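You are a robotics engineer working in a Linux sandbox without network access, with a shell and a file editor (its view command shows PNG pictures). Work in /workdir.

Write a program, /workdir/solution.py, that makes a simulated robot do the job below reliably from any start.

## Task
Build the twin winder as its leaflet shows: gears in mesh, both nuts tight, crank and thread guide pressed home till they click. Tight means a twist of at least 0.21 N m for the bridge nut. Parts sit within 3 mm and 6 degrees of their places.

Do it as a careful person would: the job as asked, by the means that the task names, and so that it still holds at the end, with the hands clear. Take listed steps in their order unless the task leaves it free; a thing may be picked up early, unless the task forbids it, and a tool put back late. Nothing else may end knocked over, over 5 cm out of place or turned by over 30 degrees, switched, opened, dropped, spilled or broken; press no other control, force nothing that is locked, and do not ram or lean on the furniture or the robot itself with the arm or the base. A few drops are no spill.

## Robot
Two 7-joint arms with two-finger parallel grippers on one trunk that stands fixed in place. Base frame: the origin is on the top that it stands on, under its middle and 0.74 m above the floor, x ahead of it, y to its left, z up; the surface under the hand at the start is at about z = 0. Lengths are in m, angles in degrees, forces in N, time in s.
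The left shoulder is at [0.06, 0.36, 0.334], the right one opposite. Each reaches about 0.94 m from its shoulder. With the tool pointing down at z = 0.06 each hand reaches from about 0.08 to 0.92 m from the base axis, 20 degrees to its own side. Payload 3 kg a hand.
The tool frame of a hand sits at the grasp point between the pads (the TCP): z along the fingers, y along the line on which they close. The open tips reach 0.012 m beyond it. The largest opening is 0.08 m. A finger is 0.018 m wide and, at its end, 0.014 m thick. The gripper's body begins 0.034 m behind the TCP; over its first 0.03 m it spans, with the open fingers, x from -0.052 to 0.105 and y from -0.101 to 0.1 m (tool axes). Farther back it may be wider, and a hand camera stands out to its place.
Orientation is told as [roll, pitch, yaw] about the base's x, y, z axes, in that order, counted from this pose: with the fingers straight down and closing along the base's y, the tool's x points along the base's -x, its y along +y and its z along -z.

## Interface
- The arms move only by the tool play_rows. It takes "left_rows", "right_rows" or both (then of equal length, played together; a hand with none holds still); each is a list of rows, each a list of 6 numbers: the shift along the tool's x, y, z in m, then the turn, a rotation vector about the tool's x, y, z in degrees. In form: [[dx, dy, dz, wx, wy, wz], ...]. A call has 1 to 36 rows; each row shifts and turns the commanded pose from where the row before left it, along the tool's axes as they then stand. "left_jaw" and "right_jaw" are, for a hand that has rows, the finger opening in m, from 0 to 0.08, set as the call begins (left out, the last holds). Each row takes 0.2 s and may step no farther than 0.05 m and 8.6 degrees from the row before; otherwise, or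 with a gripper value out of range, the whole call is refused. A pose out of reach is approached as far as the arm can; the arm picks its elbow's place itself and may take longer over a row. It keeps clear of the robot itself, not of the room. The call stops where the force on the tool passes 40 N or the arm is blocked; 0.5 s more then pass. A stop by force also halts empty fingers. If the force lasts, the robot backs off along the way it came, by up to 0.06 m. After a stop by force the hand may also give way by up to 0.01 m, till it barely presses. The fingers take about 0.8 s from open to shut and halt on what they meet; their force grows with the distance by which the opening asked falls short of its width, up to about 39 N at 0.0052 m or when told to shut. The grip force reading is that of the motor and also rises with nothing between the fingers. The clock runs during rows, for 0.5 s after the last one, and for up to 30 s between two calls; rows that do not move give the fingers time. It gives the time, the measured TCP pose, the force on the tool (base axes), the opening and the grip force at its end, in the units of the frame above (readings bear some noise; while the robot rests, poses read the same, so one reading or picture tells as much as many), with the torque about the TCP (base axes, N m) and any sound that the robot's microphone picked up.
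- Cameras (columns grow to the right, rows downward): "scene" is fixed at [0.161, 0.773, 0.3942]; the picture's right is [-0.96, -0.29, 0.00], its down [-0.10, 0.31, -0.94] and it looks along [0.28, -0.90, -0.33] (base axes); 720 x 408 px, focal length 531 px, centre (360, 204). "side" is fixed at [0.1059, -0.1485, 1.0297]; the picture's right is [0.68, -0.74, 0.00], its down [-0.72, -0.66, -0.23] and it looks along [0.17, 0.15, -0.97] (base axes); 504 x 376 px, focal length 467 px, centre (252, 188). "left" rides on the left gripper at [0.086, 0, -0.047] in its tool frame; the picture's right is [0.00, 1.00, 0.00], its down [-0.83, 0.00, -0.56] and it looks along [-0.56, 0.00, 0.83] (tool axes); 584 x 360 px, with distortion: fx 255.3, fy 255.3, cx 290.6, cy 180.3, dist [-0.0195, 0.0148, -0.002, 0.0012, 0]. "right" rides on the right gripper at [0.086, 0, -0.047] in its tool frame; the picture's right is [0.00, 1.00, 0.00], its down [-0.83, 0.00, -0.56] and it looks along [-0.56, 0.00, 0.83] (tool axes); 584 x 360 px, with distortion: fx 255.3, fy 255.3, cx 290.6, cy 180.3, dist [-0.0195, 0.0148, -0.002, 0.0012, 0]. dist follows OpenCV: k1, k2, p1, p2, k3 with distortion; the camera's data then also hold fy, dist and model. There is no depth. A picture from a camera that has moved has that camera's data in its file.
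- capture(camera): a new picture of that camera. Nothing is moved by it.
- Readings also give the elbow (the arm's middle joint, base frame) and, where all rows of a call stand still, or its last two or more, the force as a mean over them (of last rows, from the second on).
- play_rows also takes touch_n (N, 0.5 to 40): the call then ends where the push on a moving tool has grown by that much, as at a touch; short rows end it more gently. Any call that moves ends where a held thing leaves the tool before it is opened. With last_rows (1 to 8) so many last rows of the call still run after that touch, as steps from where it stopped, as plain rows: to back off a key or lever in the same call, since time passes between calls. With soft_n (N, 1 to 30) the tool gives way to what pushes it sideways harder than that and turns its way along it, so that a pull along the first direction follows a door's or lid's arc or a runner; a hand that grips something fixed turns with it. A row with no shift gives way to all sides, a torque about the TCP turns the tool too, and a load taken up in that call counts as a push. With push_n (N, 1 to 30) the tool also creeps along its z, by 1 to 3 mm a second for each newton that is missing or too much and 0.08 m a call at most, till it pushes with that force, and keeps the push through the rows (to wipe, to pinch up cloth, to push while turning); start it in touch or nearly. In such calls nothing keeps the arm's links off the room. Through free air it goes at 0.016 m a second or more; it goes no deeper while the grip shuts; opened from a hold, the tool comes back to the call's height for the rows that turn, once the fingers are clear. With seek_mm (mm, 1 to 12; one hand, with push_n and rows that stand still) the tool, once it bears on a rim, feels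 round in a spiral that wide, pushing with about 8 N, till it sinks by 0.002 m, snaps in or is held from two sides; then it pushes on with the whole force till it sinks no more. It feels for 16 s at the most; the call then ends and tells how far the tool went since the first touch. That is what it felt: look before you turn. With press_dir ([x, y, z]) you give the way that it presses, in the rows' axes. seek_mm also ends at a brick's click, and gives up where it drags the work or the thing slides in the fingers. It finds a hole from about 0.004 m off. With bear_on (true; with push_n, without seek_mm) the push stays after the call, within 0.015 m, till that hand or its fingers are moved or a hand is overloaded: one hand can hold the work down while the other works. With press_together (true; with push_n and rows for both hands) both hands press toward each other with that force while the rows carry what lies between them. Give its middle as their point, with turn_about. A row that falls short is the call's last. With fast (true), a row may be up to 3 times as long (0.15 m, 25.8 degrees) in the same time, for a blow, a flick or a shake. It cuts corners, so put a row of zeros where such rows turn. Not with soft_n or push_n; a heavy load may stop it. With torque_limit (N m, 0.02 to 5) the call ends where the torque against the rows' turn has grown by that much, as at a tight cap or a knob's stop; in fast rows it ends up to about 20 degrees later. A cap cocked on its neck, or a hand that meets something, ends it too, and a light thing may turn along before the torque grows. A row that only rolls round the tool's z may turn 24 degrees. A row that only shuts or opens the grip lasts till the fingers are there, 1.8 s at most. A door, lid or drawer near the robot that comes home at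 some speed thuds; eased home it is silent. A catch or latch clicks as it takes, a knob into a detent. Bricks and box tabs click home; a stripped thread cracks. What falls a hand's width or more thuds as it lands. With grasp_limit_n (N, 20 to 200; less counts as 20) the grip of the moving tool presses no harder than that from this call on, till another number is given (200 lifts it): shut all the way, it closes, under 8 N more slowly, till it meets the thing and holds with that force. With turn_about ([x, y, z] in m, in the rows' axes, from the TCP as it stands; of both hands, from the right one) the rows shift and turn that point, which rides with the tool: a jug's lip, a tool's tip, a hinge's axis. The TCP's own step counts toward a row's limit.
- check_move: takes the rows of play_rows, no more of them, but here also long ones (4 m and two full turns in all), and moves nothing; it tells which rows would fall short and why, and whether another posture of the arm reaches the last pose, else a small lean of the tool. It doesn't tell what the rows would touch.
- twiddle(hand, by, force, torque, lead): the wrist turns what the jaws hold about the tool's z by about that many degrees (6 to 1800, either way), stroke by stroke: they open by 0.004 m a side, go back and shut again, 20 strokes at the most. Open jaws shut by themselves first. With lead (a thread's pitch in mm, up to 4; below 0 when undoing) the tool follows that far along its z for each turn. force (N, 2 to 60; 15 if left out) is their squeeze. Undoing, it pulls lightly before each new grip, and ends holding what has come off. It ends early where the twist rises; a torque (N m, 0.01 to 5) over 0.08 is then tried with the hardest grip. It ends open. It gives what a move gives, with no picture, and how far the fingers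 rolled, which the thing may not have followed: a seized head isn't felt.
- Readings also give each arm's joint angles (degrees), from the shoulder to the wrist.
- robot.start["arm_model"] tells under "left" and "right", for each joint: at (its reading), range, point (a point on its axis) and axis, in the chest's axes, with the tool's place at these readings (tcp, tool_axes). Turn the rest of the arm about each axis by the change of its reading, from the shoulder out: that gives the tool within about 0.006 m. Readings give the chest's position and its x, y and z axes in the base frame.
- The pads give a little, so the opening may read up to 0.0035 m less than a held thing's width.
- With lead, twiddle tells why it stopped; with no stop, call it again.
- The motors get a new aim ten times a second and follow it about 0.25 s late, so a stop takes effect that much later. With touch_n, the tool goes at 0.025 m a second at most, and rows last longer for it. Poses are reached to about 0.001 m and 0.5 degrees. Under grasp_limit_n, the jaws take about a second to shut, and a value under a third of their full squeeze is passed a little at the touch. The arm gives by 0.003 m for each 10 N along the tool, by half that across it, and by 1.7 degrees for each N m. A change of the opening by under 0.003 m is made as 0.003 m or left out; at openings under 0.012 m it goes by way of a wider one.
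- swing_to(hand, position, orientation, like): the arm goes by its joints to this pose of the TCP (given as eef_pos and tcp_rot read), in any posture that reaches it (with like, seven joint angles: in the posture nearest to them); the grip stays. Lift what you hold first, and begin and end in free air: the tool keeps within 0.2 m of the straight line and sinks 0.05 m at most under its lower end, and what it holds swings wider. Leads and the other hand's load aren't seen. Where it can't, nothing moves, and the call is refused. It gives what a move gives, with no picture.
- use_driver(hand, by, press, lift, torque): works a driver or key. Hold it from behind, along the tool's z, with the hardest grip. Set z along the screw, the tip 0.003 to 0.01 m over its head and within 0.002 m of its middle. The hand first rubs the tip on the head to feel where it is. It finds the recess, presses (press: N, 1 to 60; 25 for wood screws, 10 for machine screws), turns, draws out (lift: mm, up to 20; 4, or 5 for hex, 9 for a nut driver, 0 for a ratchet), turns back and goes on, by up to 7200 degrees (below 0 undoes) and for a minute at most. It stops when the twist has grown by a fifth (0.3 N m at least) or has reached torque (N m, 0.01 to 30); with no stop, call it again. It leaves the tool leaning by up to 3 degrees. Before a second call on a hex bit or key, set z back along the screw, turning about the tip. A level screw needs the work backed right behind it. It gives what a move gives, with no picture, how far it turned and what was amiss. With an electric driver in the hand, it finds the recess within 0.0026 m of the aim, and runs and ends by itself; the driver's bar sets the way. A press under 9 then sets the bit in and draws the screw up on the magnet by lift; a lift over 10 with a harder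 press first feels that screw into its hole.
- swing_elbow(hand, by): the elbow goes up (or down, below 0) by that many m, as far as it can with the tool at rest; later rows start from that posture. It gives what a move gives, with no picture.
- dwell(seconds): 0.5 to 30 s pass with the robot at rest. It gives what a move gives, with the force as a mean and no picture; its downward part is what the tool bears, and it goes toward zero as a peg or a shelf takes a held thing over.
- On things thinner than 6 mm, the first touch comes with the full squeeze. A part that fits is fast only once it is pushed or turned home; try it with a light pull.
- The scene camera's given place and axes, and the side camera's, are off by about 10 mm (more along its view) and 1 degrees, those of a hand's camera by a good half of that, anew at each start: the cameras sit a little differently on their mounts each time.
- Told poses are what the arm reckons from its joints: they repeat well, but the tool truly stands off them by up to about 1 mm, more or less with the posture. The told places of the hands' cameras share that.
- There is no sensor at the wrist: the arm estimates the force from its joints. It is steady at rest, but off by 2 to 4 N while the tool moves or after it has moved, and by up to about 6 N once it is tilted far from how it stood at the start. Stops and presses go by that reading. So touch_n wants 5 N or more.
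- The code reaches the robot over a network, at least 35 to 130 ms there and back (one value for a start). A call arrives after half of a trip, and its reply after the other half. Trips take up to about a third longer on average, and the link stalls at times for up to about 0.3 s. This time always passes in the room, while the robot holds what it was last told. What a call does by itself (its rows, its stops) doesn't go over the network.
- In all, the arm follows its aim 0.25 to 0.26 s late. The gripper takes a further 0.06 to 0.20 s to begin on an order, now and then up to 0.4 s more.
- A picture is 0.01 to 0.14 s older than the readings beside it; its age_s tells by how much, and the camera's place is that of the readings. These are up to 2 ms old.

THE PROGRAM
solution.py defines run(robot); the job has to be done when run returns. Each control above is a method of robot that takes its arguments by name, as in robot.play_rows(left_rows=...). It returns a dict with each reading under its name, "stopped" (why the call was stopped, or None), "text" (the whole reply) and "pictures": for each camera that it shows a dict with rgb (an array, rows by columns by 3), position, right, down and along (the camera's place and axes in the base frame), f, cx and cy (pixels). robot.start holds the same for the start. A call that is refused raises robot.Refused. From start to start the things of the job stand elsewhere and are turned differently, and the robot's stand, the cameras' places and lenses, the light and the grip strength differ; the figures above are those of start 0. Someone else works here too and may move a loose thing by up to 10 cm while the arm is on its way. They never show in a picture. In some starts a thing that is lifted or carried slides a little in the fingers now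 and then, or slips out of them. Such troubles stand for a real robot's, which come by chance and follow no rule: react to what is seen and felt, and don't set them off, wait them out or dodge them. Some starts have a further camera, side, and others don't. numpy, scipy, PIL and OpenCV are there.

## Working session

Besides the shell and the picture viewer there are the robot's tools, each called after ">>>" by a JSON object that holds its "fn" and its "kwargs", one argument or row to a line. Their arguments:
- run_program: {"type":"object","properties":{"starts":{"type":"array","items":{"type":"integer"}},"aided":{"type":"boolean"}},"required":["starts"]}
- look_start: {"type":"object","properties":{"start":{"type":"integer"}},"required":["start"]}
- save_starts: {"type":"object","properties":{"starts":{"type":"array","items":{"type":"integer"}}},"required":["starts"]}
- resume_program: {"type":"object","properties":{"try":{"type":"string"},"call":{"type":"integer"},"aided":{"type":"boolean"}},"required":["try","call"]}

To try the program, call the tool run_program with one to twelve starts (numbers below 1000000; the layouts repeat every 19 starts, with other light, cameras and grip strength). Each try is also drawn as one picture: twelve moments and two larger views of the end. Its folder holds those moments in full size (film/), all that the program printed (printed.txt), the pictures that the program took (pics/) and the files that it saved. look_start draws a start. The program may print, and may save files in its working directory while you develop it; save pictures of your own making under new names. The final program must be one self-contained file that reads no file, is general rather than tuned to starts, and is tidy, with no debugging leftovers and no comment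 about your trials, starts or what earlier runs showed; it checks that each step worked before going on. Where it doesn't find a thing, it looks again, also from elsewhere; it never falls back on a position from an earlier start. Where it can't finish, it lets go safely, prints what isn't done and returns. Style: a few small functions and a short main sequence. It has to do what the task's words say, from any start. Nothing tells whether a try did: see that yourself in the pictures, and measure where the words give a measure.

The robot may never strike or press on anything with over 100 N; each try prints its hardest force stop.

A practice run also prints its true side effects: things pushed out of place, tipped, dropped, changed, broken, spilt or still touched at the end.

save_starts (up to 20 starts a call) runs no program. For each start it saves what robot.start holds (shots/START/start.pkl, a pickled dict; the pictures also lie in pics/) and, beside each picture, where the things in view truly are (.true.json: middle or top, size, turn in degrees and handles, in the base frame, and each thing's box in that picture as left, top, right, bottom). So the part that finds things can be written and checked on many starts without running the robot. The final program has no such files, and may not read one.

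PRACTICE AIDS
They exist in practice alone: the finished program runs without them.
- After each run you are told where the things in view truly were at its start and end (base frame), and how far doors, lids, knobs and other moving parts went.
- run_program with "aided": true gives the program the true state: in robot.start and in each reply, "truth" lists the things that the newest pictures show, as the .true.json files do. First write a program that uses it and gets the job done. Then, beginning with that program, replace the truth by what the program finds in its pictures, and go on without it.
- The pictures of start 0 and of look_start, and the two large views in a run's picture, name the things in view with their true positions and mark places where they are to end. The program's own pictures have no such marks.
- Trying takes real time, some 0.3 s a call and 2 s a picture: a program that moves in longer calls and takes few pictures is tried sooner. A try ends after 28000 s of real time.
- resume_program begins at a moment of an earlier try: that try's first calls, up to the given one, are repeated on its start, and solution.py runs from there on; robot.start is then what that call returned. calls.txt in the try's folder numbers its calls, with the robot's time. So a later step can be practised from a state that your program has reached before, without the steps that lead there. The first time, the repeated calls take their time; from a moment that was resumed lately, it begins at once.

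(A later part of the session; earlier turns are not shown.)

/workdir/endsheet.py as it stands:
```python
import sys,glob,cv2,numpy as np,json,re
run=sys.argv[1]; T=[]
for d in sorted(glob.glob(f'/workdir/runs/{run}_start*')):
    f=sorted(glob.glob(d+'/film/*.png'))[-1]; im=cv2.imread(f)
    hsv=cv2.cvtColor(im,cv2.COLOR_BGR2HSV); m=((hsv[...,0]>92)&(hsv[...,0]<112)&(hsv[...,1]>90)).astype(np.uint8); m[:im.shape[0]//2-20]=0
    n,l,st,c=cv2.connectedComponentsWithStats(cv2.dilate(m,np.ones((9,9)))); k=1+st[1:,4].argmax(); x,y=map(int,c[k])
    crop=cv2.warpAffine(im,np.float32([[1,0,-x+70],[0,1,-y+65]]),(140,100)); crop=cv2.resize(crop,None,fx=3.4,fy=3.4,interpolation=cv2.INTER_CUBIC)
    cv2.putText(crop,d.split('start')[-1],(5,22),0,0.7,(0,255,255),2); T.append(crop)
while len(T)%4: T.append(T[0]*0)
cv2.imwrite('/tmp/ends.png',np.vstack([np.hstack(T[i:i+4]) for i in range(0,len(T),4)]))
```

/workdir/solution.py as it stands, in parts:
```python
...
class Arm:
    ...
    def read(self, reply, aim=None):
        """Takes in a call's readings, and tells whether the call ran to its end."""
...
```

>>> {"fn": "run_program", "kwargs": {
  "starts": [165,166,167,168,169,170,171,172,173,174,175,176]
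}}

```text
start 165: the program ran to its end; ended at 1606 s after 669 calls; force stops 1, the hardest at 40 N; side effects: none; picture: runs/076_start165/film.png
truly, at the start (base frame, m): brass bush middle [0.028, 0.155, 0.009], turned 95.0 degrees; brass bush middle [0.375, 0.243, 0.018], turned -89.0 degrees; brass bush middle [0.42, 0.218, 0.018], turned -80.0 degrees; brass bush middle [0.375, 0.129, 0.018], turned 162.0 degrees; big gear middle [0.197, 0.214, 0.049], turned -127.0 degrees; spindle gear middle [0.135, 0.132, 0.033], turned 75.0 degrees; idler gear middle [0.103, 0.181, 0.025], turned -3.0 degrees; spindle gear middle [0.485, 0.276, 0.01], turned -91.0 degrees; bridge bar middle [0.415, 0.03, 0.023], turned -90.0 degrees; spacer tube middle [0.15, -0.009, 0.025], turned 114.0 degrees; red thread bobbin middle [0.245, -0.2, 0.016], turned -90.0 degrees; red thread reel middle [0.205, -0.373, 0.015], turned 8.0 degrees; spacer tube middle [0.244, -0.151, 0.025], turned -52.0 degrees; green thread bobbin middle [0.186, -0.061, 0.016], turned 180.0 degrees; green thread reel middle [0.28, -0.299, 0.033], turned 24.0 degrees; bridge nut middle [0.31, -0.135, 0.016], turned -90.0 degrees
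truly, at the end (base frame, m): brass bush middle [0.268, 0.01, 0.024], turned -142.0 degrees; brass bush middle [0.267, -0.02, 0.024], turned -59.0 degrees; brass bush middle [0.267, 0.04, 0.024], turned -160.0 degrees; brass bush middle [0.267, 0.083, 0.024], turned 12.0 degrees; big gear middle [0.267, 0.08, 0.059], turned 132.0 degrees; spindle gear middle [0.267, -0.02, 0.052], turned 87.0 degrees; idler gear middle [0.267, 0.01, 0.044], turned 103.0 degrees; spindle gear middle [0.267, 0.04, 0.052], turned -5.0 degrees; bridge bar middle [0.267, 0.029, 0.061], turned -90.0 degrees; spacer tube middle [0.267, 0.13, 0.041], turned -21.0 degrees; red thread bobbin middle [0.267, 0.04, 0.074], turned -15.0 degrees; red thread reel middle [0.327, 0.04, 0.049], turned -7.0 degrees; spacer tube middle [0.267, -0.07, 0.041], turned -52.0 degrees; green thread bobbin middle [0.267, -0.02, 0.074], turned 46.0 degrees; green thread reel middle [0.327, -0.02, 0.049], turned -51.0 degrees; bridge nut middle [0.267, -0.07, 0.072], turned -45.0 degrees
Setback: the bush has slipped.
Setback: the spindle gear has slipped.
The winder is built.

start 166: the program ran to its end; ended at 1540 s after 660 calls; force stops 0; side effects: none; picture: runs/076_start166/film.png
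truly, at the start (base frame, m): brass bush middle [0.234, 0.04, 0.018], turned 3.0 degrees; brass bush middle [0.426, 0.12, 0.018], turned 157.0 degrees; brass bush middle [0.424, -0.012, 0.018], turned -104.0 degrees; brass bush middle [0.39, 0.145, 0.018], turned -90.0 degrees; big gear middle [0.236, 0.305, 0.049], turned 91.0 degrees; spindle gear middle [0.178, 0.105, 0.033], turned 52.0 degrees; idler gear middle [0.143, 0.179, 0.015], turned -162.0 degrees; spindle gear middle [0.477, 0.214, 0.042], turned 139.0 degrees; bridge bar middle [0.465, -0.02, 0.023], turned -90.0 degrees; spacer tube middle [0.192, -0.213, 0.025], turned 140.0 degrees; red thread bobbin middle [0.295, -0.25, 0.016], turned -90.0 degrees; red thread reel middle [0.278, -0.371, 0.033], turned -126.0 degrees; spacer tube middle [0.295, -0.185, 0.025], turned -90.0 degrees; green thread bobbin middle [0.245, -0.074, 0.016], turned 136.0 degrees; green thread reel middle [0.32, -0.315, 0.033], turned -90.0 degrees; bridge nut middle [0.36, -0.185, 0.016], turned -90.0 degrees
truly, at the end (base frame, m): brass bush middle [0.318, 0.033, 0.024], turned -11.0 degrees; brass bush middle [0.317, -0.01, 0.024], turned -164.0 degrees; brass bush middle [0.317, -0.07, 0.024], turned 30.0 degrees; brass bush middle [0.317, -0.04, 0.025], turned -16.0 degrees; big gear middle [0.318, 0.031, 0.059], turned 120.0 degrees; spindle gear middle [0.317, -0.071, 0.052], turned 90.0 degrees; idler gear middle [0.318, -0.041, 0.045], turned -160.0 degrees; spindle gear middle [0.318, -0.01, 0.052], turned 89.0 degrees; bridge bar middle [0.318, -0.021, 0.061], turned -90.0 degrees; spacer tube middle [0.318, 0.08, 0.041], turned 124.0 degrees; red thread bobbin middle [0.318, -0.01, 0.074], turned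 -77.0 degrees; red thread reel middle [0.378, -0.01, 0.049], turned -98.0 degrees; spacer tube middle [0.317, -0.12, 0.041], turned -75.0 degrees; green thread bobbin middle [0.317, -0.071, 0.074], turned 106.0 degrees; green thread reel middle [0.378, -0.07, 0.049], turned -105.0 degrees; bridge nut middle [0.317, 0.08, 0.072], turned 132.0 degrees
Setback: the big gear is not where it was.
The winder is built.

start 167: the program ran to its end; ended at 1270 s after 520 calls; force stops 0; side effects: none; picture: runs/076_start167/film.png
truly, at the start (base frame, m): brass bush middle [0.239, 0.062, 0.018], turned 30.0 degrees; brass bush middle [0.451, 0.147, 0.018], turned 179.0 degrees; brass bush middle [0.28, 0.191, 0.018], turned -79.0 degrees; brass bush middle [0.491, 0.14, 0.018], turned 125.0 degrees; big gear middle [0.263, 0.286, 0.046], turned -80.0 degrees; spindle gear middle [0.246, 0.011, 0.042], turned -132.0 degrees; idler gear middle [0.178, 0.109, 0.025], turned 164.0 degrees; spindle gear middle [0.479, 0.231, 0.042], turned -70.0 degrees; bridge bar middle [0.465, -0.02, 0.023], turned -90.0 degrees; spacer tube middle [0.204, -0.145, 0.025], turned 103.0 degrees; red thread bobbin middle [0.295, -0.25, 0.016], turned -90.0 degrees; red thread reel middle [0.251, -0.4, 0.024], turned 102.0 degrees; spacer tube middle [0.295, -0.185, 0.025], turned -90.0 degrees; green thread bobbin middle [0.149, -0.2, 0.007], turned 155.0 degrees; green thread reel middle [0.283, -0.427, 0.015], turned 3.0 degrees; bridge nut middle [0.348, -0.219, 0.016], turned -85.0 degrees
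truly, at the end (base frame, m): brass bush middle [0.318, 0.032, 0.024], turned 30.0 degrees; brass bush middle [0.318, -0.01, 0.024], turned 94.0 degrees; brass bush middle [0.318, -0.07, 0.024], turned -127.0 degrees; brass bush middle [0.317, -0.041, 0.024], turned -135.0 degrees; big gear middle [0.317, 0.031, 0.059], turned 61.0 degrees; spindle gear middle [0.317, -0.071, 0.052], turned -148.0 degrees; idler gear middle [0.317, -0.04, 0.044], turned -160.0 degrees; spindle gear middle [0.318, -0.009, 0.052], turned -179.0 degrees; bridge bar middle [0.318, -0.021, 0.061], turned -90.0 degrees; spacer tube middle [0.317, -0.12, 0.041], turned 102.0 degrees; red thread bobbin middle [0.318, -0.009, 0.074], turned -75.0 degrees; red thread reel middle [0.377, -0.01, 0.049], turned 30.0 degrees; spacer tube middle [0.317, 0.08, 0.041], turned -45.0 degrees; green thread bobbin middle [0.317, -0.071, 0.074], turned -121.0 degrees; green thread reel middle [0.378, -0.071, 0.049], turned 150.0 degrees; bridge nut middle [0.317, 0.08, 0.072], turned -75.0 degrees
The winder is built.

start 168: the program ran to its end; ended at 1405 s after 560 calls; force stops 1, the hardest at 40 N; side effects: none; picture: runs/076_start168/film.png
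truly, at the start (base frame, m): brass bush middle [0.205, 0.062, 0.018], turned 127.0 degrees; brass bush middle [0.328, 0.096, 0.018], turned -95.0 degrees; brass bush middle [0.438, 0.104, 0.018], turned 124.0 degrees; brass bush middle [0.37, 0.094, 0.018], turned 167.0 degrees; big gear middle [0.144, 0.233, 0.049], turned 134.0 degrees; spindle gear middle [0.198, -0.066, 0.042], turned 54.0 degrees; idler gear middle [0.107, 0.023, 0.025], turned -171.0 degrees; spindle gear middle [0.423, 0.182, 0.042], turned -116.0 degrees; bridge bar middle [0.415, -0.07, 0.023], turned -90.0 degrees; spacer tube middle [0.142, -0.246, 0.025], turned 20.0 degrees; red thread bobbin middle [0.245, -0.3, 0.016], turned -90.0 degrees; red thread reel middle [0.282, -0.427, 0.033], turned 58.0 degrees; spacer tube middle [0.286, -0.227, 0.025], turned 138.0 degrees; green thread bobbin middle [0.192, -0.194, 0.016], turned -118.0 degrees; green thread reel middle [0.222, -0.462, 0.015], turned 2.0 degrees; bridge nut middle [0.334, -0.234, 0.016], turned -143.0 degrees
truly, at the end (base frame, m): brass bush middle [0.267, -0.12, 0.024], turned 138.0 degrees; brass bush middle [0.267, -0.018, 0.024], turned 29.0 degrees; big gear middle [0.267, -0.019, 0.059], turned -135.0 degrees; spindle gear middle [0.267, -0.119, 0.052], turned 30.0 degrees; idler gear middle [0.267, -0.089, 0.044], turned -43.0 degrees; spindle gear middle [0.267, -0.059, 0.052], turned 155.0 degrees; bridge bar middle [0.268, -0.07, 0.061], turned -90.0 degrees; spacer tube middle [0.268, 0.031, 0.041], turned -10.0 degrees; red thread bobbin middle [0.267, -0.059, 0.074], turned 15.0 degrees; red thread reel middle [0.328, -0.06, 0.049], turned -76.0 degrees; spacer tube middle [0.267, -0.169, 0.041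], turned 139.0 degrees; green thread bobbin middle [0.266, -0.119, 0.074], turned -41.0 degrees; green thread reel middle [0.328, -0.12, 0.049], turned 120.0 degrees; bridge nut middle [0.267, 0.03, 0.072], turned 140.0 degrees; bridge nut middle [0.267, -0.17, 0.072], turned -85.0 degrees; crank middle [0.268, -0.035, 0.103], turned -90.0 degrees
The winder is built.

start 169: the program ran to its end; ended at 1604 s after 671 calls; force stops 1, the hardest at 40 N; side effects: none; picture: runs/076_start169/film.png
truly, at the start (base frame, m): brass bush middle [0.256, 0.32, 0.018], turned 167.0 degrees; brass bush middle [0.305, 0.224, 0.018], turned -94.0 degrees; brass bush middle [0.396, 0.211, 0.018], turned -108.0 degrees; brass bush middle [0.36, -0.132, 0.018], turned 179.0 degrees; big gear middle [0.315, 0.343, 0.049], turned -87.0 degrees; spindle gear middle [0.103, 0.18, 0.033], turned 52.0 degrees; idler gear middle [0.167, 0.048, 0.034], turned 2.0 degrees; spindle gear middle [0.455, 0.284, 0.033], turned -5.0 degrees; bridge bar middle [0.415, 0.03, 0.023], turned -90.0 degrees; spacer tube middle [0.131, -0.135, 0.016], turned 165.0 degrees; red thread bobbin middle [0.245, -0.2, 0.016], turned -90.0 degrees; red thread reel middle [0.2, -0.265, 0.033], turned -90.0 degrees; spacer tube middle [0.33, -0.186, 0.025], turned 173.0 degrees; green thread bobbin middle [0.088, -0.224, 0.007], turned -42.0 degrees; green thread reel middle [0.204, -0.372, 0.015], turned 7.0 degrees; bridge nut middle [0.241, -0.144, 0.016], turned -98.0 degrees
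truly, at the end (base frame, m): brass bush middle [0.268, 0.082, 0.024], turned 60.0 degrees; brass bush middle [0.268, 0.041, 0.025], turned -81.0 degrees; brass bush middle [0.268, 0.011, 0.024], turned -83.0 degrees; brass bush middle [0.267, -0.02, 0.024], turned -136.0 degrees; big gear middle [0.269, 0.081, 0.059], turned 36.0 degrees; spindle gear middle [0.267, -0.02, 0.052], turned -1.0 degrees; idler gear middle [0.268, 0.011, 0.044], turned -20.0 degrees; spindle gear middle [0.268, 0.041, 0.052], turned -62.0 degrees; bridge bar middle [0.268, 0.03, 0.061], turned -90.0 degrees; spacer tube middle [0.267, -0.069, 0.041], turned -150.0 degrees; red thread bobbin middle [0.269, 0.041, 0.075], turned 31.0 degrees; red thread reel middle [0.327, 0.041, 0.049], turned -165.0 degrees; spacer tube middle [0.268, 0.13, 0.041], turned -158.0 degrees; green thread bobbin middle [0.267, -0.02, 0.074], turned 175.0 degrees; green thread reel middle [0.327, -0.02, 0.049], turned 64.0 degrees; bridge nut middle [0.268, 0.131, 0.072], turned -115.0 degrees
Setback: the guide does not go in.
Setback: the guide does not go in.
The winder is built.

start 170: the program ran to its end; ended at 1460 s after 562 calls; force stops 1, the hardest at 40 N; side effects: none; picture: runs/076_start170/film.png
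truly, at the start (base frame, m): brass bush middle [0.385, 0.216, 0.018], turned 92.0 degrees; brass bush middle [0.29, 0.045, 0.018], turned -90.0 degrees; brass bush middle [0.484, 0.069, 0.018], turned -115.0 degrees; brass bush middle [0.306, 0.088, 0.018], turned 178.0 degrees; big gear middle [0.176, 0.116, 0.04], turned 65.0 degrees; spindle gear middle [0.294, 0.16, 0.042], turned 179.0 degrees; idler gear middle [0.144, -0.096, 0.025], turned 69.0 degrees; spindle gear middle [0.48, 0.174, 0.042], turned 86.0 degrees; bridge bar middle [0.465, -0.12, 0.023], turned -90.0 degrees; spacer tube middle [0.229, -0.244, 0.025], turned -156.0 degrees; red thread bobbin middle [0.295, -0.35, 0.016], turned -90.0 degrees; red thread reel middle [0.304, -0.527, 0.015], turned 10.0 degrees; spacer tube middle [0.308, -0.27, 0.025], turned 49.0 degrees; green thread bobbin middle [0.24, -0.129, 0.016], turned -144.0 degrees; green thread reel middle [0.32, -0.415, 0.033], turned -90.0 degrees; bridge nut middle [0.36, -0.285, 0.016], turned -90.0 degrees
truly, at the end (base frame, m): brass bush middle [0.318, -0.17, 0.024], turned -146.0 degrees; brass bush middle [0.317, -0.11, 0.024], turned -98.0 degrees; brass bush middle [0.318, -0.068, 0.024], turned -146.0 degrees; brass bush middle [0.318, -0.14, 0.024], turned -152.0 degrees; big gear middle [0.319, -0.07, 0.059], turned 108.0 degrees; spindle gear middle [0.317, -0.17, 0.052], turned 150.0 degrees; idler gear middle [0.318, -0.141, 0.044], turned 120.0 degrees; spindle gear middle [0.318, -0.111, 0.052], turned 146.0 degrees; bridge bar middle [0.318, -0.121, 0.061], turned -90.0 degrees; spacer tube middle [0.317, -0.22, 0.041], turned -51.0 degrees; red thread bobbin middle [0.318, -0.111, 0.074], turned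 -122.0 degrees; red thread reel middle [0.378, -0.11, 0.049], turned -135.0 degrees; spacer tube middle [0.318, -0.02, 0.041], turned 109.0 degrees; green thread bobbin middle [0.317, -0.17, 0.074], turned -176.0 degrees; green thread reel middle [0.377, -0.17, 0.049], turned 120.0 degrees; bridge nut middle [0.317, -0.22, 0.072], turned -173.0 degrees
The winder is built.

start 171: the program ran to its end; ended at 1441 s after 589 calls; force stops 0; side effects: none; picture: runs/076_start171/film.png
truly, at the start (base frame, m): brass bush middle [0.237, 0.097, 0.018], turned -170.0 degrees; brass bush middle [0.356, 0.144, 0.018], turned -28.0 degrees; brass bush middle [0.49, 0.182, 0.018], turned -140.0 degrees; brass bush middle [0.431, 0.164, 0.018], turned 70.0 degrees; big gear middle [0.151, 0.09, 0.04], turned 75.0 degrees; spindle gear middle [0.15, 0.214, 0.01], turned 135.0 degrees; idler gear middle [0.306, 0.302, 0.034], turned 12.0 degrees; spindle gear middle [0.505, 0.267, 0.033], turned -168.0 degrees; bridge bar middle [0.465, -0.02, 0.023], turned -90.0 degrees; spacer tube middle [0.239, -0.09, 0.025], turned 31.0 degrees; red thread bobbin middle [0.295, -0.25, 0.016], turned -90.0 degrees; red thread reel middle [0.248, -0.396, 0.024], turned 43.0 degrees; spacer tube middle [0.295, -0.185, 0.025], turned -90.0 degrees; green thread bobbin middle [0.184, -0.314, 0.012], turned 102.0 degrees; green thread reel middle [0.312, -0.412, 0.015], turned -177.0 degrees; bridge nut middle [0.344, -0.208, 0.016], turned 41.0 degrees
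truly, at the end (base frame, m): brass bush middle [0.318, 0.033, 0.024], turned -157.0 degrees; brass bush middle [0.318, -0.009, 0.024], turned -79.0 degrees; brass bush middle [0.318, -0.069, 0.024], turned -121.0 degrees; brass bush middle [0.317, -0.039, 0.024], turned -14.0 degrees; big gear middle [0.318, 0.032, 0.059], turned 47.0 degrees; spindle gear middle [0.318, -0.009, 0.052], turned -150.0 degrees; idler gear middle [0.318, -0.039, 0.044], turned -121.0 degrees; spindle gear middle [0.318, -0.069, 0.052], turned -29.0 degrees; bridge bar middle [0.318, -0.02, 0.061], turned -90.0 degrees; spacer tube middle [0.317, 0.08, 0.041], turned 121.0 degrees; red thread bobbin middle [0.318, -0.009, 0.074], turned 44.0 degrees; red thread reel middle [0.377, -0.01, 0.049], turned -32.0 degrees; spacer tube middle [0.317, -0.119, 0.041], turned 1.0 degrees; green thread bobbin middle [0.318, -0.069, 0.074], turned 149.0 degrees; green thread reel middle [0.377, -0.069, 0.049], turned 176.0 degrees; bridge nut middle [0.317, 0.08, 0.072], turned 38.0 degrees
Setback: the fingers did not close on the bush.
The winder is built.

start 172: the program ran to its end; ended at 1432 s after 583 calls; force stops 1, the hardest at 40 N; side effects: none; picture: runs/076_start172/film.png
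truly, at the start (base frame, m): brass bush middle [0.127, 0.193, 0.009], turned -65.0 degrees; brass bush middle [0.406, 0.132, 0.018], turned -83.0 degrees; brass bush middle [0.422, 0.083, 0.018], turned 74.0 degrees; brass bush middle [0.315, 0.127, 0.018], turned 14.0 degrees; big gear middle [0.212, 0.27, 0.049], turned -84.0 degrees; spindle gear middle [0.325, 0.213, 0.042], turned -25.0 degrees; idler gear middle [0.115, 0.084, 0.025], turned 174.0 degrees; spindle gear middle [0.432, 0.229, 0.042], turned 130.0 degrees; bridge bar middle [0.415, -0.07, 0.023], turned -90.0 degrees; spacer tube middle [0.097, -0.128, 0.016], turned 117.0 degrees; red thread bobbin middle [0.245, -0.3, 0.016], turned -90.0 degrees; red thread reel middle [0.212, -0.413, 0.033], turned 4.0 degrees; spacer tube middle [0.295, -0.283, 0.025], turned 44.0 degrees; green thread bobbin middle [0.18, -0.086, 0.016], turned -113.0 degrees; green thread reel middle [0.27, -0.365, 0.033], turned -90.0 degrees; bridge nut middle [0.31, -0.235, 0.016], turned -90.0 degrees
truly, at the end (base frame, m): brass bush middle [0.268, -0.12, 0.024], turned 41.0 degrees; brass bush middle [0.268, -0.018, 0.024], turned -98.0 degrees; brass bush middle [0.268, -0.06, 0.024], turned -58.0 degrees; brass bush middle [0.267, -0.09, 0.025], turned 7.0 degrees; big gear middle [0.269, -0.019, 0.059], turned -109.0 degrees; spindle gear middle [0.268, -0.06, 0.052], turned -30.0 degrees; idler gear middle [0.268, -0.089, 0.045], turned -141.0 degrees; spindle gear middle [0.269, -0.121, 0.052], turned 0.0 degrees; bridge bar middle [0.268, -0.07, 0.061], turned -90.0 degrees; spacer tube middle [0.268, 0.03, 0.041], turned 117.0 degrees; red thread bobbin middle [0.268, -0.06, 0.074], turned 16.0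 degrees; red thread reel middle [0.328, -0.059, 0.049], turned -86.0 degrees; spacer tube middle [0.268, -0.169, 0.041], turned -148.0 degrees; green thread bobbin middle [0.268, -0.121, 0.074], turned -143.0 degrees; green thread reel middle [0.328, -0.12, 0.049], turned 31.0 degrees; bridge nut middle [0.267, 0.03, 0.072], turned -49.0 degrees
Setback: the bush has slipped.
Setback: the nut is not where it was.
The winder is built.

start 173: the program ran to its end; ended at 1406 s after 556 calls; force stops 0; side effects: none; picture: runs/076_start173/film.png
truly, at the start (base frame, m): brass bush middle [0.244, 0.044, 0.018], turned 140.0 degrees; brass bush middle [0.484, 0.204, 0.018], turned 130.0 degrees; brass bush middle [0.297, 0.148, 0.018], turned 36.0 degrees; brass bush middle [0.425, -0.142, 0.018], turned -48.0 degrees; big gear middle [0.163, 0.228, 0.04], turned 89.0 degrees; spindle gear middle [0.383, 0.318, 0.042], turned 52.0 degrees; idler gear middle [0.14, 0.128, 0.025], turned -56.0 degrees; spindle gear middle [0.452, 0.286, 0.042], turned 78.0 degrees; bridge bar middle [0.465, -0.02, 0.023], turned -90.0 degrees; spacer tube middle [0.212, -0.037, 0.025], turned -25.0 degrees; red thread bobbin middle [0.295, -0.25, 0.016], turned -90.0 degrees; red thread reel middle [0.25, -0.315, 0.033], turned -90.0 degrees; spacer tube middle [0.261, -0.185, 0.025], turned -113.0 degrees; green thread bobbin middle [0.183, -0.281, 0.012], turned -177.0 degrees; green thread reel middle [0.32, -0.371, 0.033], turned 111.0 degrees; bridge nut middle [0.356, -0.213, 0.016], turned -166.0 degrees
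truly, at the end (base frame, m): brass bush middle [0.318, 0.032, 0.024], turned 140.0 degrees; brass bush middle [0.318, -0.009, 0.024], turned 131.0 degrees; brass bush middle [0.318, -0.039, 0.024], turned 103.0 degrees; brass bush middle [0.318, -0.07, 0.024], turned 79.0 degrees; big gear middle [0.318, 0.031, 0.059], turned 180.0 degrees; spindle gear middle [0.317, -0.07, 0.052], turned 151.0 degrees; idler gear middle [0.318, -0.04, 0.044], turned 0.0 degrees; spindle gear middle [0.318, -0.01, 0.052], turned 179.0 degrees; bridge bar middle [0.317, -0.02, 0.061], turned -90.0 degrees; spacer tube middle [0.317, 0.08, 0.041], turned -39.0 degrees; red thread bobbin middle [0.318, -0.01, 0.074], turned 47.0 degrees; red thread reel middle [0.378, -0.01, 0.049], turned 45.0 degrees; spacer tube middle [0.317, -0.12, 0.041], turned 32.0 degrees; green thread bobbin middle [0.317, -0.07, 0.074], turned -23.0 degrees; green thread reel middle [0.378, -0.07, 0.049], turned 97.0 degrees; bridge nut middle [0.317, -0.12, 0.072], turned -108.0 degrees
Setback: the spacer has slipped.
The winder is built.

start 174: the program ran to its end; ended at 1339 s after 523 calls; force stops 0; side effects: none; picture: runs/076_start174/film.png
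truly, at the start (base frame, m): brass bush middle [0.362, 0.304, 0.018], turned 78.0 degrees; brass bush middle [0.363, 0.125, 0.018], turned 36.0 degrees; brass bush middle [0.452, 0.146, 0.018], turned -68.0 degrees; brass bush middle [0.494, 0.184, 0.018], turned 3.0 degrees; big gear middle [0.199, 0.083, 0.049], turned -76.0 degrees; spindle gear middle [0.184, 0.178, 0.033], turned 154.0 degrees; idler gear middle [0.17, 0.279, 0.025], turned 139.0 degrees; spindle gear middle [0.497, 0.244, 0.042], turned 51.0 degrees; bridge bar middle [0.465, -0.02, 0.023], turned -90.0 degrees; spacer tube middle [0.202, -0.109, 0.025], turned 109.0 degrees; red thread bobbin middle [0.295, -0.25, 0.016], turned -90.0 degrees; red thread reel middle [0.268, -0.32, 0.033], turned -114.0 degrees; spacer tube middle [0.281, -0.165, 0.025], turned 145.0 degrees; green thread bobbin middle [0.068, -0.214, 0.007], turned 29.0 degrees; green thread reel middle [0.273, -0.417, 0.015], turned 5.0 degrees; bridge nut middle [0.36, -0.234, 0.016], turned -13.0 degrees
truly, at the end (base frame, m): brass bush middle [0.318, 0.032, 0.024], turned -114.0 degrees; brass bush middle [0.318, -0.069, 0.024], turned -2.0 degrees; brass bush middle [0.318, -0.01, 0.024], turned 95.0 degrees; big gear middle [0.318, 0.031, 0.059], turned 12.0 degrees; idler gear middle [0.318, -0.04, 0.044], turned -100.0 degrees; spindle gear middle [0.318, -0.07, 0.052], turned -60.0 degrees; bridge bar middle [0.318, -0.02, 0.061], turned -90.0 degrees; spacer tube middle [0.317, 0.081, 0.041], turned 154.0 degrees; red thread bobbin middle [0.318, -0.009, 0.074], turned 45.0 degrees; red thread reel middle [0.378, -0.01, 0.049], turned 37.0 degrees; spacer tube middle [0.317, -0.12, 0.041], turned -124.0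 degrees; green thread bobbin middle [0.318, -0.07, 0.074], turned -93.0 degrees; green thread reel middle [0.377, -0.07, 0.049], turned -10.0 degrees; bridge nut middle [0.317, 0.08, 0.072], turned 9.0 degrees; bridge nut middle [0.317, -0.12, 0.072], turned 49.0 degrees; crank middle [0.318, 0.015, 0.103], turned -89.0 degrees
The winder is built.

start 175: the program ran to its end; ended at 1455 s after 558 calls; force stops 0; side effects: none; picture: runs/076_start175/film.png
truly, at the start (base frame, m): brass bush middle [0.233, 0.077, 0.018], turned 98.0 degrees; brass bush middle [0.491, 0.118, 0.018], turned -135.0 degrees; brass bush middle [0.32, 0.162, 0.018], turned 77.0 degrees; brass bush middle [0.426, 0.158, 0.018], turned -78.0 degrees; big gear middle [0.162, 0.228, 0.037], turned 22.0 degrees; spindle gear middle [0.383, 0.266, 0.042], turned 22.0 degrees; idler gear middle [0.179, 0.095, 0.025], turned 18.0 degrees; spindle gear middle [0.498, 0.27, 0.042], turned -118.0 degrees; bridge bar middle [0.465, -0.02, 0.023], turned -90.0 degrees; spacer tube middle [0.109, -0.059, 0.016], turned -127.0 degrees; red thread bobbin middle [0.295, -0.25, 0.016], turned -90.0 degrees; red thread reel middle [0.295, -0.327, 0.033], turned 12.0 degrees; spacer tube middle [0.289, -0.169, 0.025], turned -61.0 degrees; green thread bobbin middle [0.183, -0.316, 0.012], turned 78.0 degrees; green thread reel middle [0.298, -0.405, 0.024], turned -108.0 degrees; bridge nut middle [0.369, -0.221, 0.016], turned 159.0 degrees
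truly, at the end (base frame, m): brass bush middle [0.317, 0.033, 0.024], turned 88.0 degrees; brass bush middle [0.317, -0.01, 0.024], turned -77.0 degrees; brass bush middle [0.318, -0.039, 0.024], turned 95.0 degrees; brass bush middle [0.318, -0.069, 0.024], turned -85.0 degrees; big gear middle [0.318, 0.032, 0.059], turned 120.0 degrees; spindle gear middle [0.318, -0.069, 0.052], turned 179.0 degrees; idler gear middle [0.317, -0.039, 0.044], turned 82.0 degrees; spindle gear middle [0.318, -0.009, 0.052], turned -121.0 degrees; bridge bar middle [0.318, -0.019, 0.061], turned -90.0 degrees; spacer tube middle [0.317, 0.081, 0.041], turned -7.0 degrees; red thread bobbin middle [0.318, -0.01, 0.074], turned 43.0 degrees; red thread reel middle [0.378, -0.01, 0.049], turned -138.0 degrees; spacer tube middle [0.317, -0.119, 0.041], turned -15.0 degrees; green thread bobbin middle [0.317, -0.069, 0.074], turned 162.0 degrees; green thread reel middle [0.377, -0.069, 0.049], turned 147.0 degrees; bridge nut middle [0.317, 0.081, 0.072], turned -41.0 degrees
Setback: there is no room for the fingers at the green bobbin.
The winder is built.

start 176: the program ran to its end; ended at 1789 s after 762 calls; force stops 1, the hardest at 40 N; side effects: none; picture: runs/076_start176/film.png
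truly, at the start (base frame, m): brass bush middle [0.348, 0.17, 0.018], turned -98.0 degrees; brass bush middle [0.329, 0.058, 0.018], turned -80.0 degrees; brass bush middle [0.287, 0.074, 0.018], turned 170.0 degrees; brass bush middle [0.248, 0.101, 0.018], turned -12.0 degrees; big gear middle [0.18, -0.101, 0.049], turned 5.0 degrees; spindle gear middle [0.202, 0.176, 0.042], turned 155.0 degrees; idler gear middle [0.097, -0.093, 0.025], turned 25.0 degrees; spindle gear middle [0.448, 0.159, 0.042], turned -77.0 degrees; bridge bar middle [0.415, -0.12, 0.023], turned -90.0 degrees; spacer tube middle [0.164, -0.452, 0.025], turned -6.0 degrees; red thread bobbin middle [0.245, -0.35, 0.016], turned -90.0 degrees; red thread reel middle [0.213, -0.42, 0.033], turned 151.0 degrees; spacer tube middle [0.335, -0.332, 0.025], turned -106.0 degrees; green thread bobbin middle [0.055, -0.221, 0.007], turned 27.0 degrees; green thread reel middle [0.268, -0.516, 0.015], turned 172.0 degrees; bridge nut middle [0.256, -0.3, 0.016], turned 130.0 degrees
truly, at the end (base frame, m): brass bush middle [0.268, -0.068, 0.024], turned -98.0 degrees; brass bush middle [0.267, -0.109, 0.024], turned -88.0 degrees; brass bush middle [0.268, -0.14, 0.024], turned -106.0 degrees; brass bush middle [0.268, -0.17, 0.024], turned -170.0 degrees; big gear middle [0.268, -0.069, 0.059], turned 96.0 degrees; spindle gear middle [0.268, -0.17, 0.052], turned 149.0 degrees; idler gear middle [0.269, -0.14, 0.044], turned -159.0 degrees; spindle gear middle [0.268, -0.109, 0.052], turned -152.0 degrees; bridge bar middle [0.269, -0.12, 0.061], turned -90.0 degrees; spacer tube middle [0.268, -0.22, 0.041], turned 177.0 degrees; red thread bobbin middle [0.268, -0.109, 0.074], turned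 26.0 degrees; red thread reel middle [0.328, -0.11, 0.049], turned 77.0 degrees; spacer tube middle [0.267, -0.019, 0.041], turned -152.0 degrees; green thread bobbin middle [0.268, -0.17, 0.074], turned -108.0 degrees; green thread reel middle [0.328, -0.17, 0.049], turned 61.0 degrees; bridge nut middle [0.268, -0.02, 0.072], turned -145.0 degrees
Setback: the bush has slipped.
Setback: the big gear has slipped.
Setback: the crank has slipped.
The winder is built.
```

```bash
cd /workdir; python endsheet.py 076; cmp solution.py runs/076_start165/solution.py && echo same; python - <<'E'
import glob
n=k=0
for d in sorted(glob.glob('/workdir/runs/07[16]_start*')):
    c=open(d+'/printed.txt').read().count('slipped'); n+=c; k+=c>0
print('slips',n,'in tries',k)
E
grep -n -E "open\(|pickle|imwrite|truth|/workdir|start ?[0-9]|trial" solution.py; grep -c "print(" solution.py; python -m pyflakes solution.py 2>/dev/null | head
```

```text
same
slips 14 in tries 10
3
```

View /tmp/ends.png

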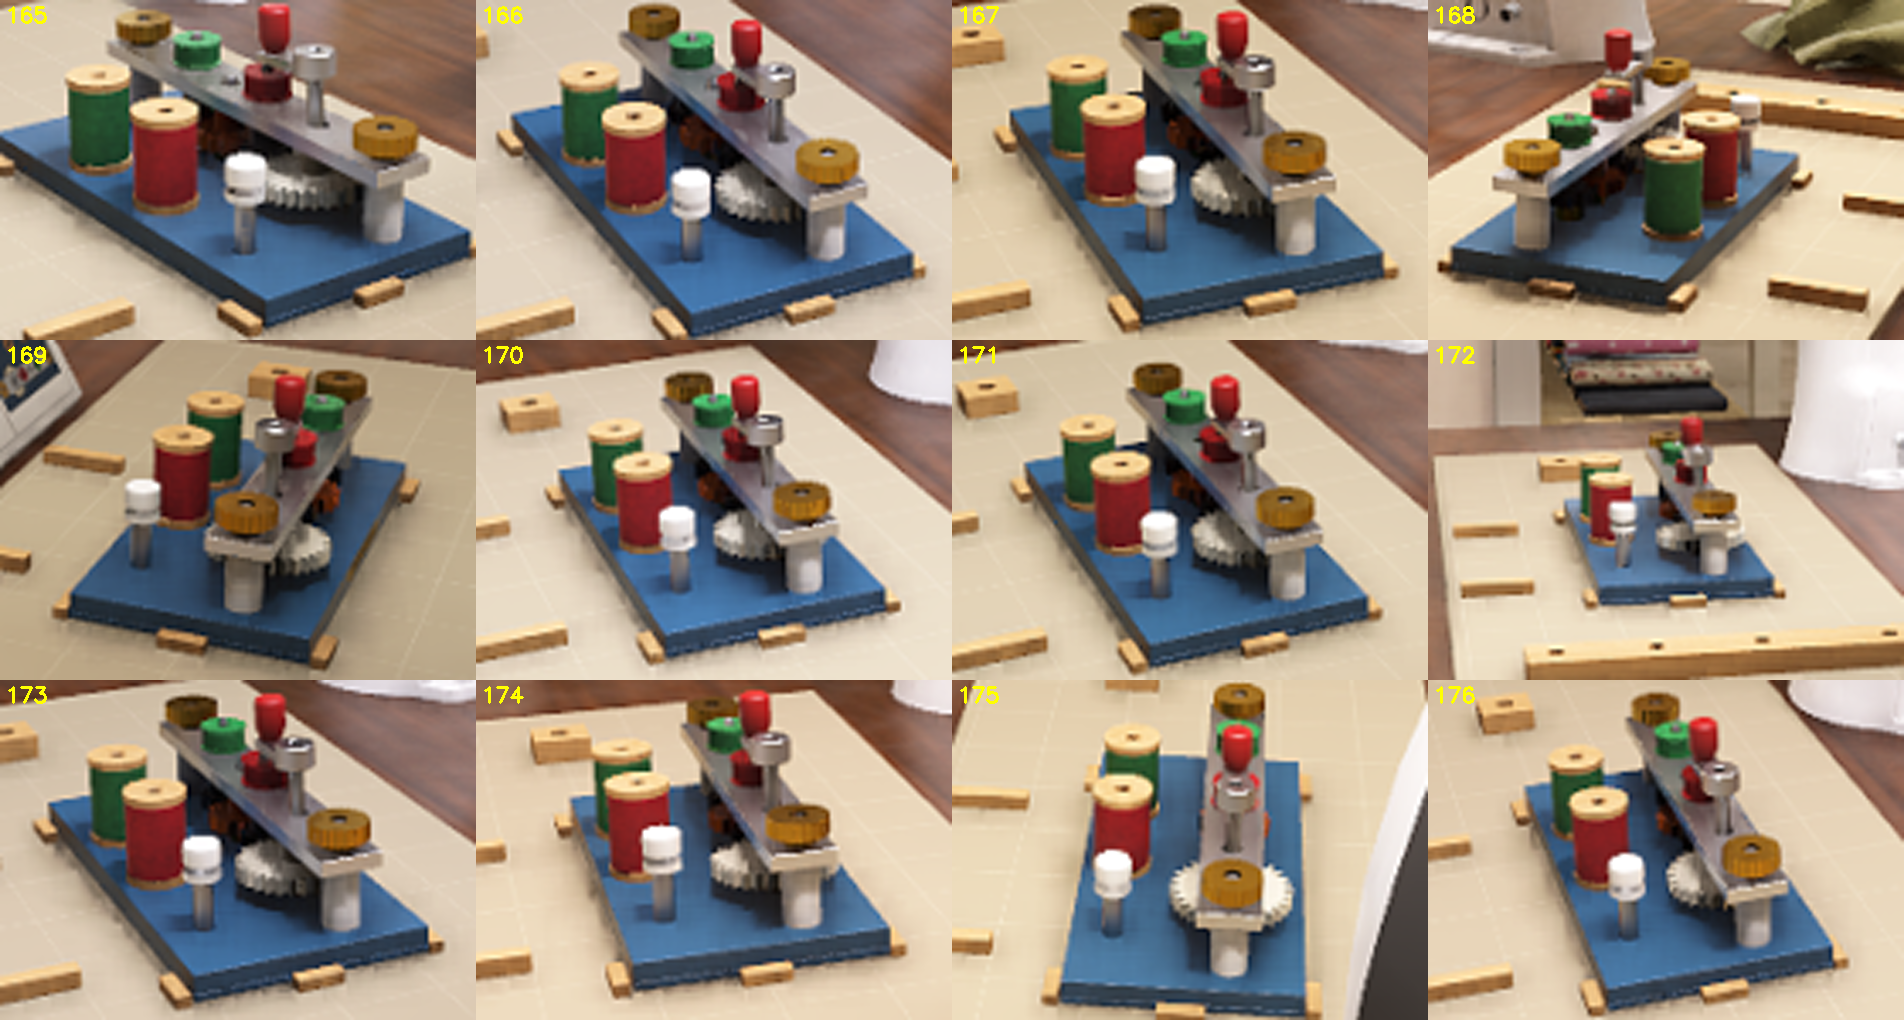

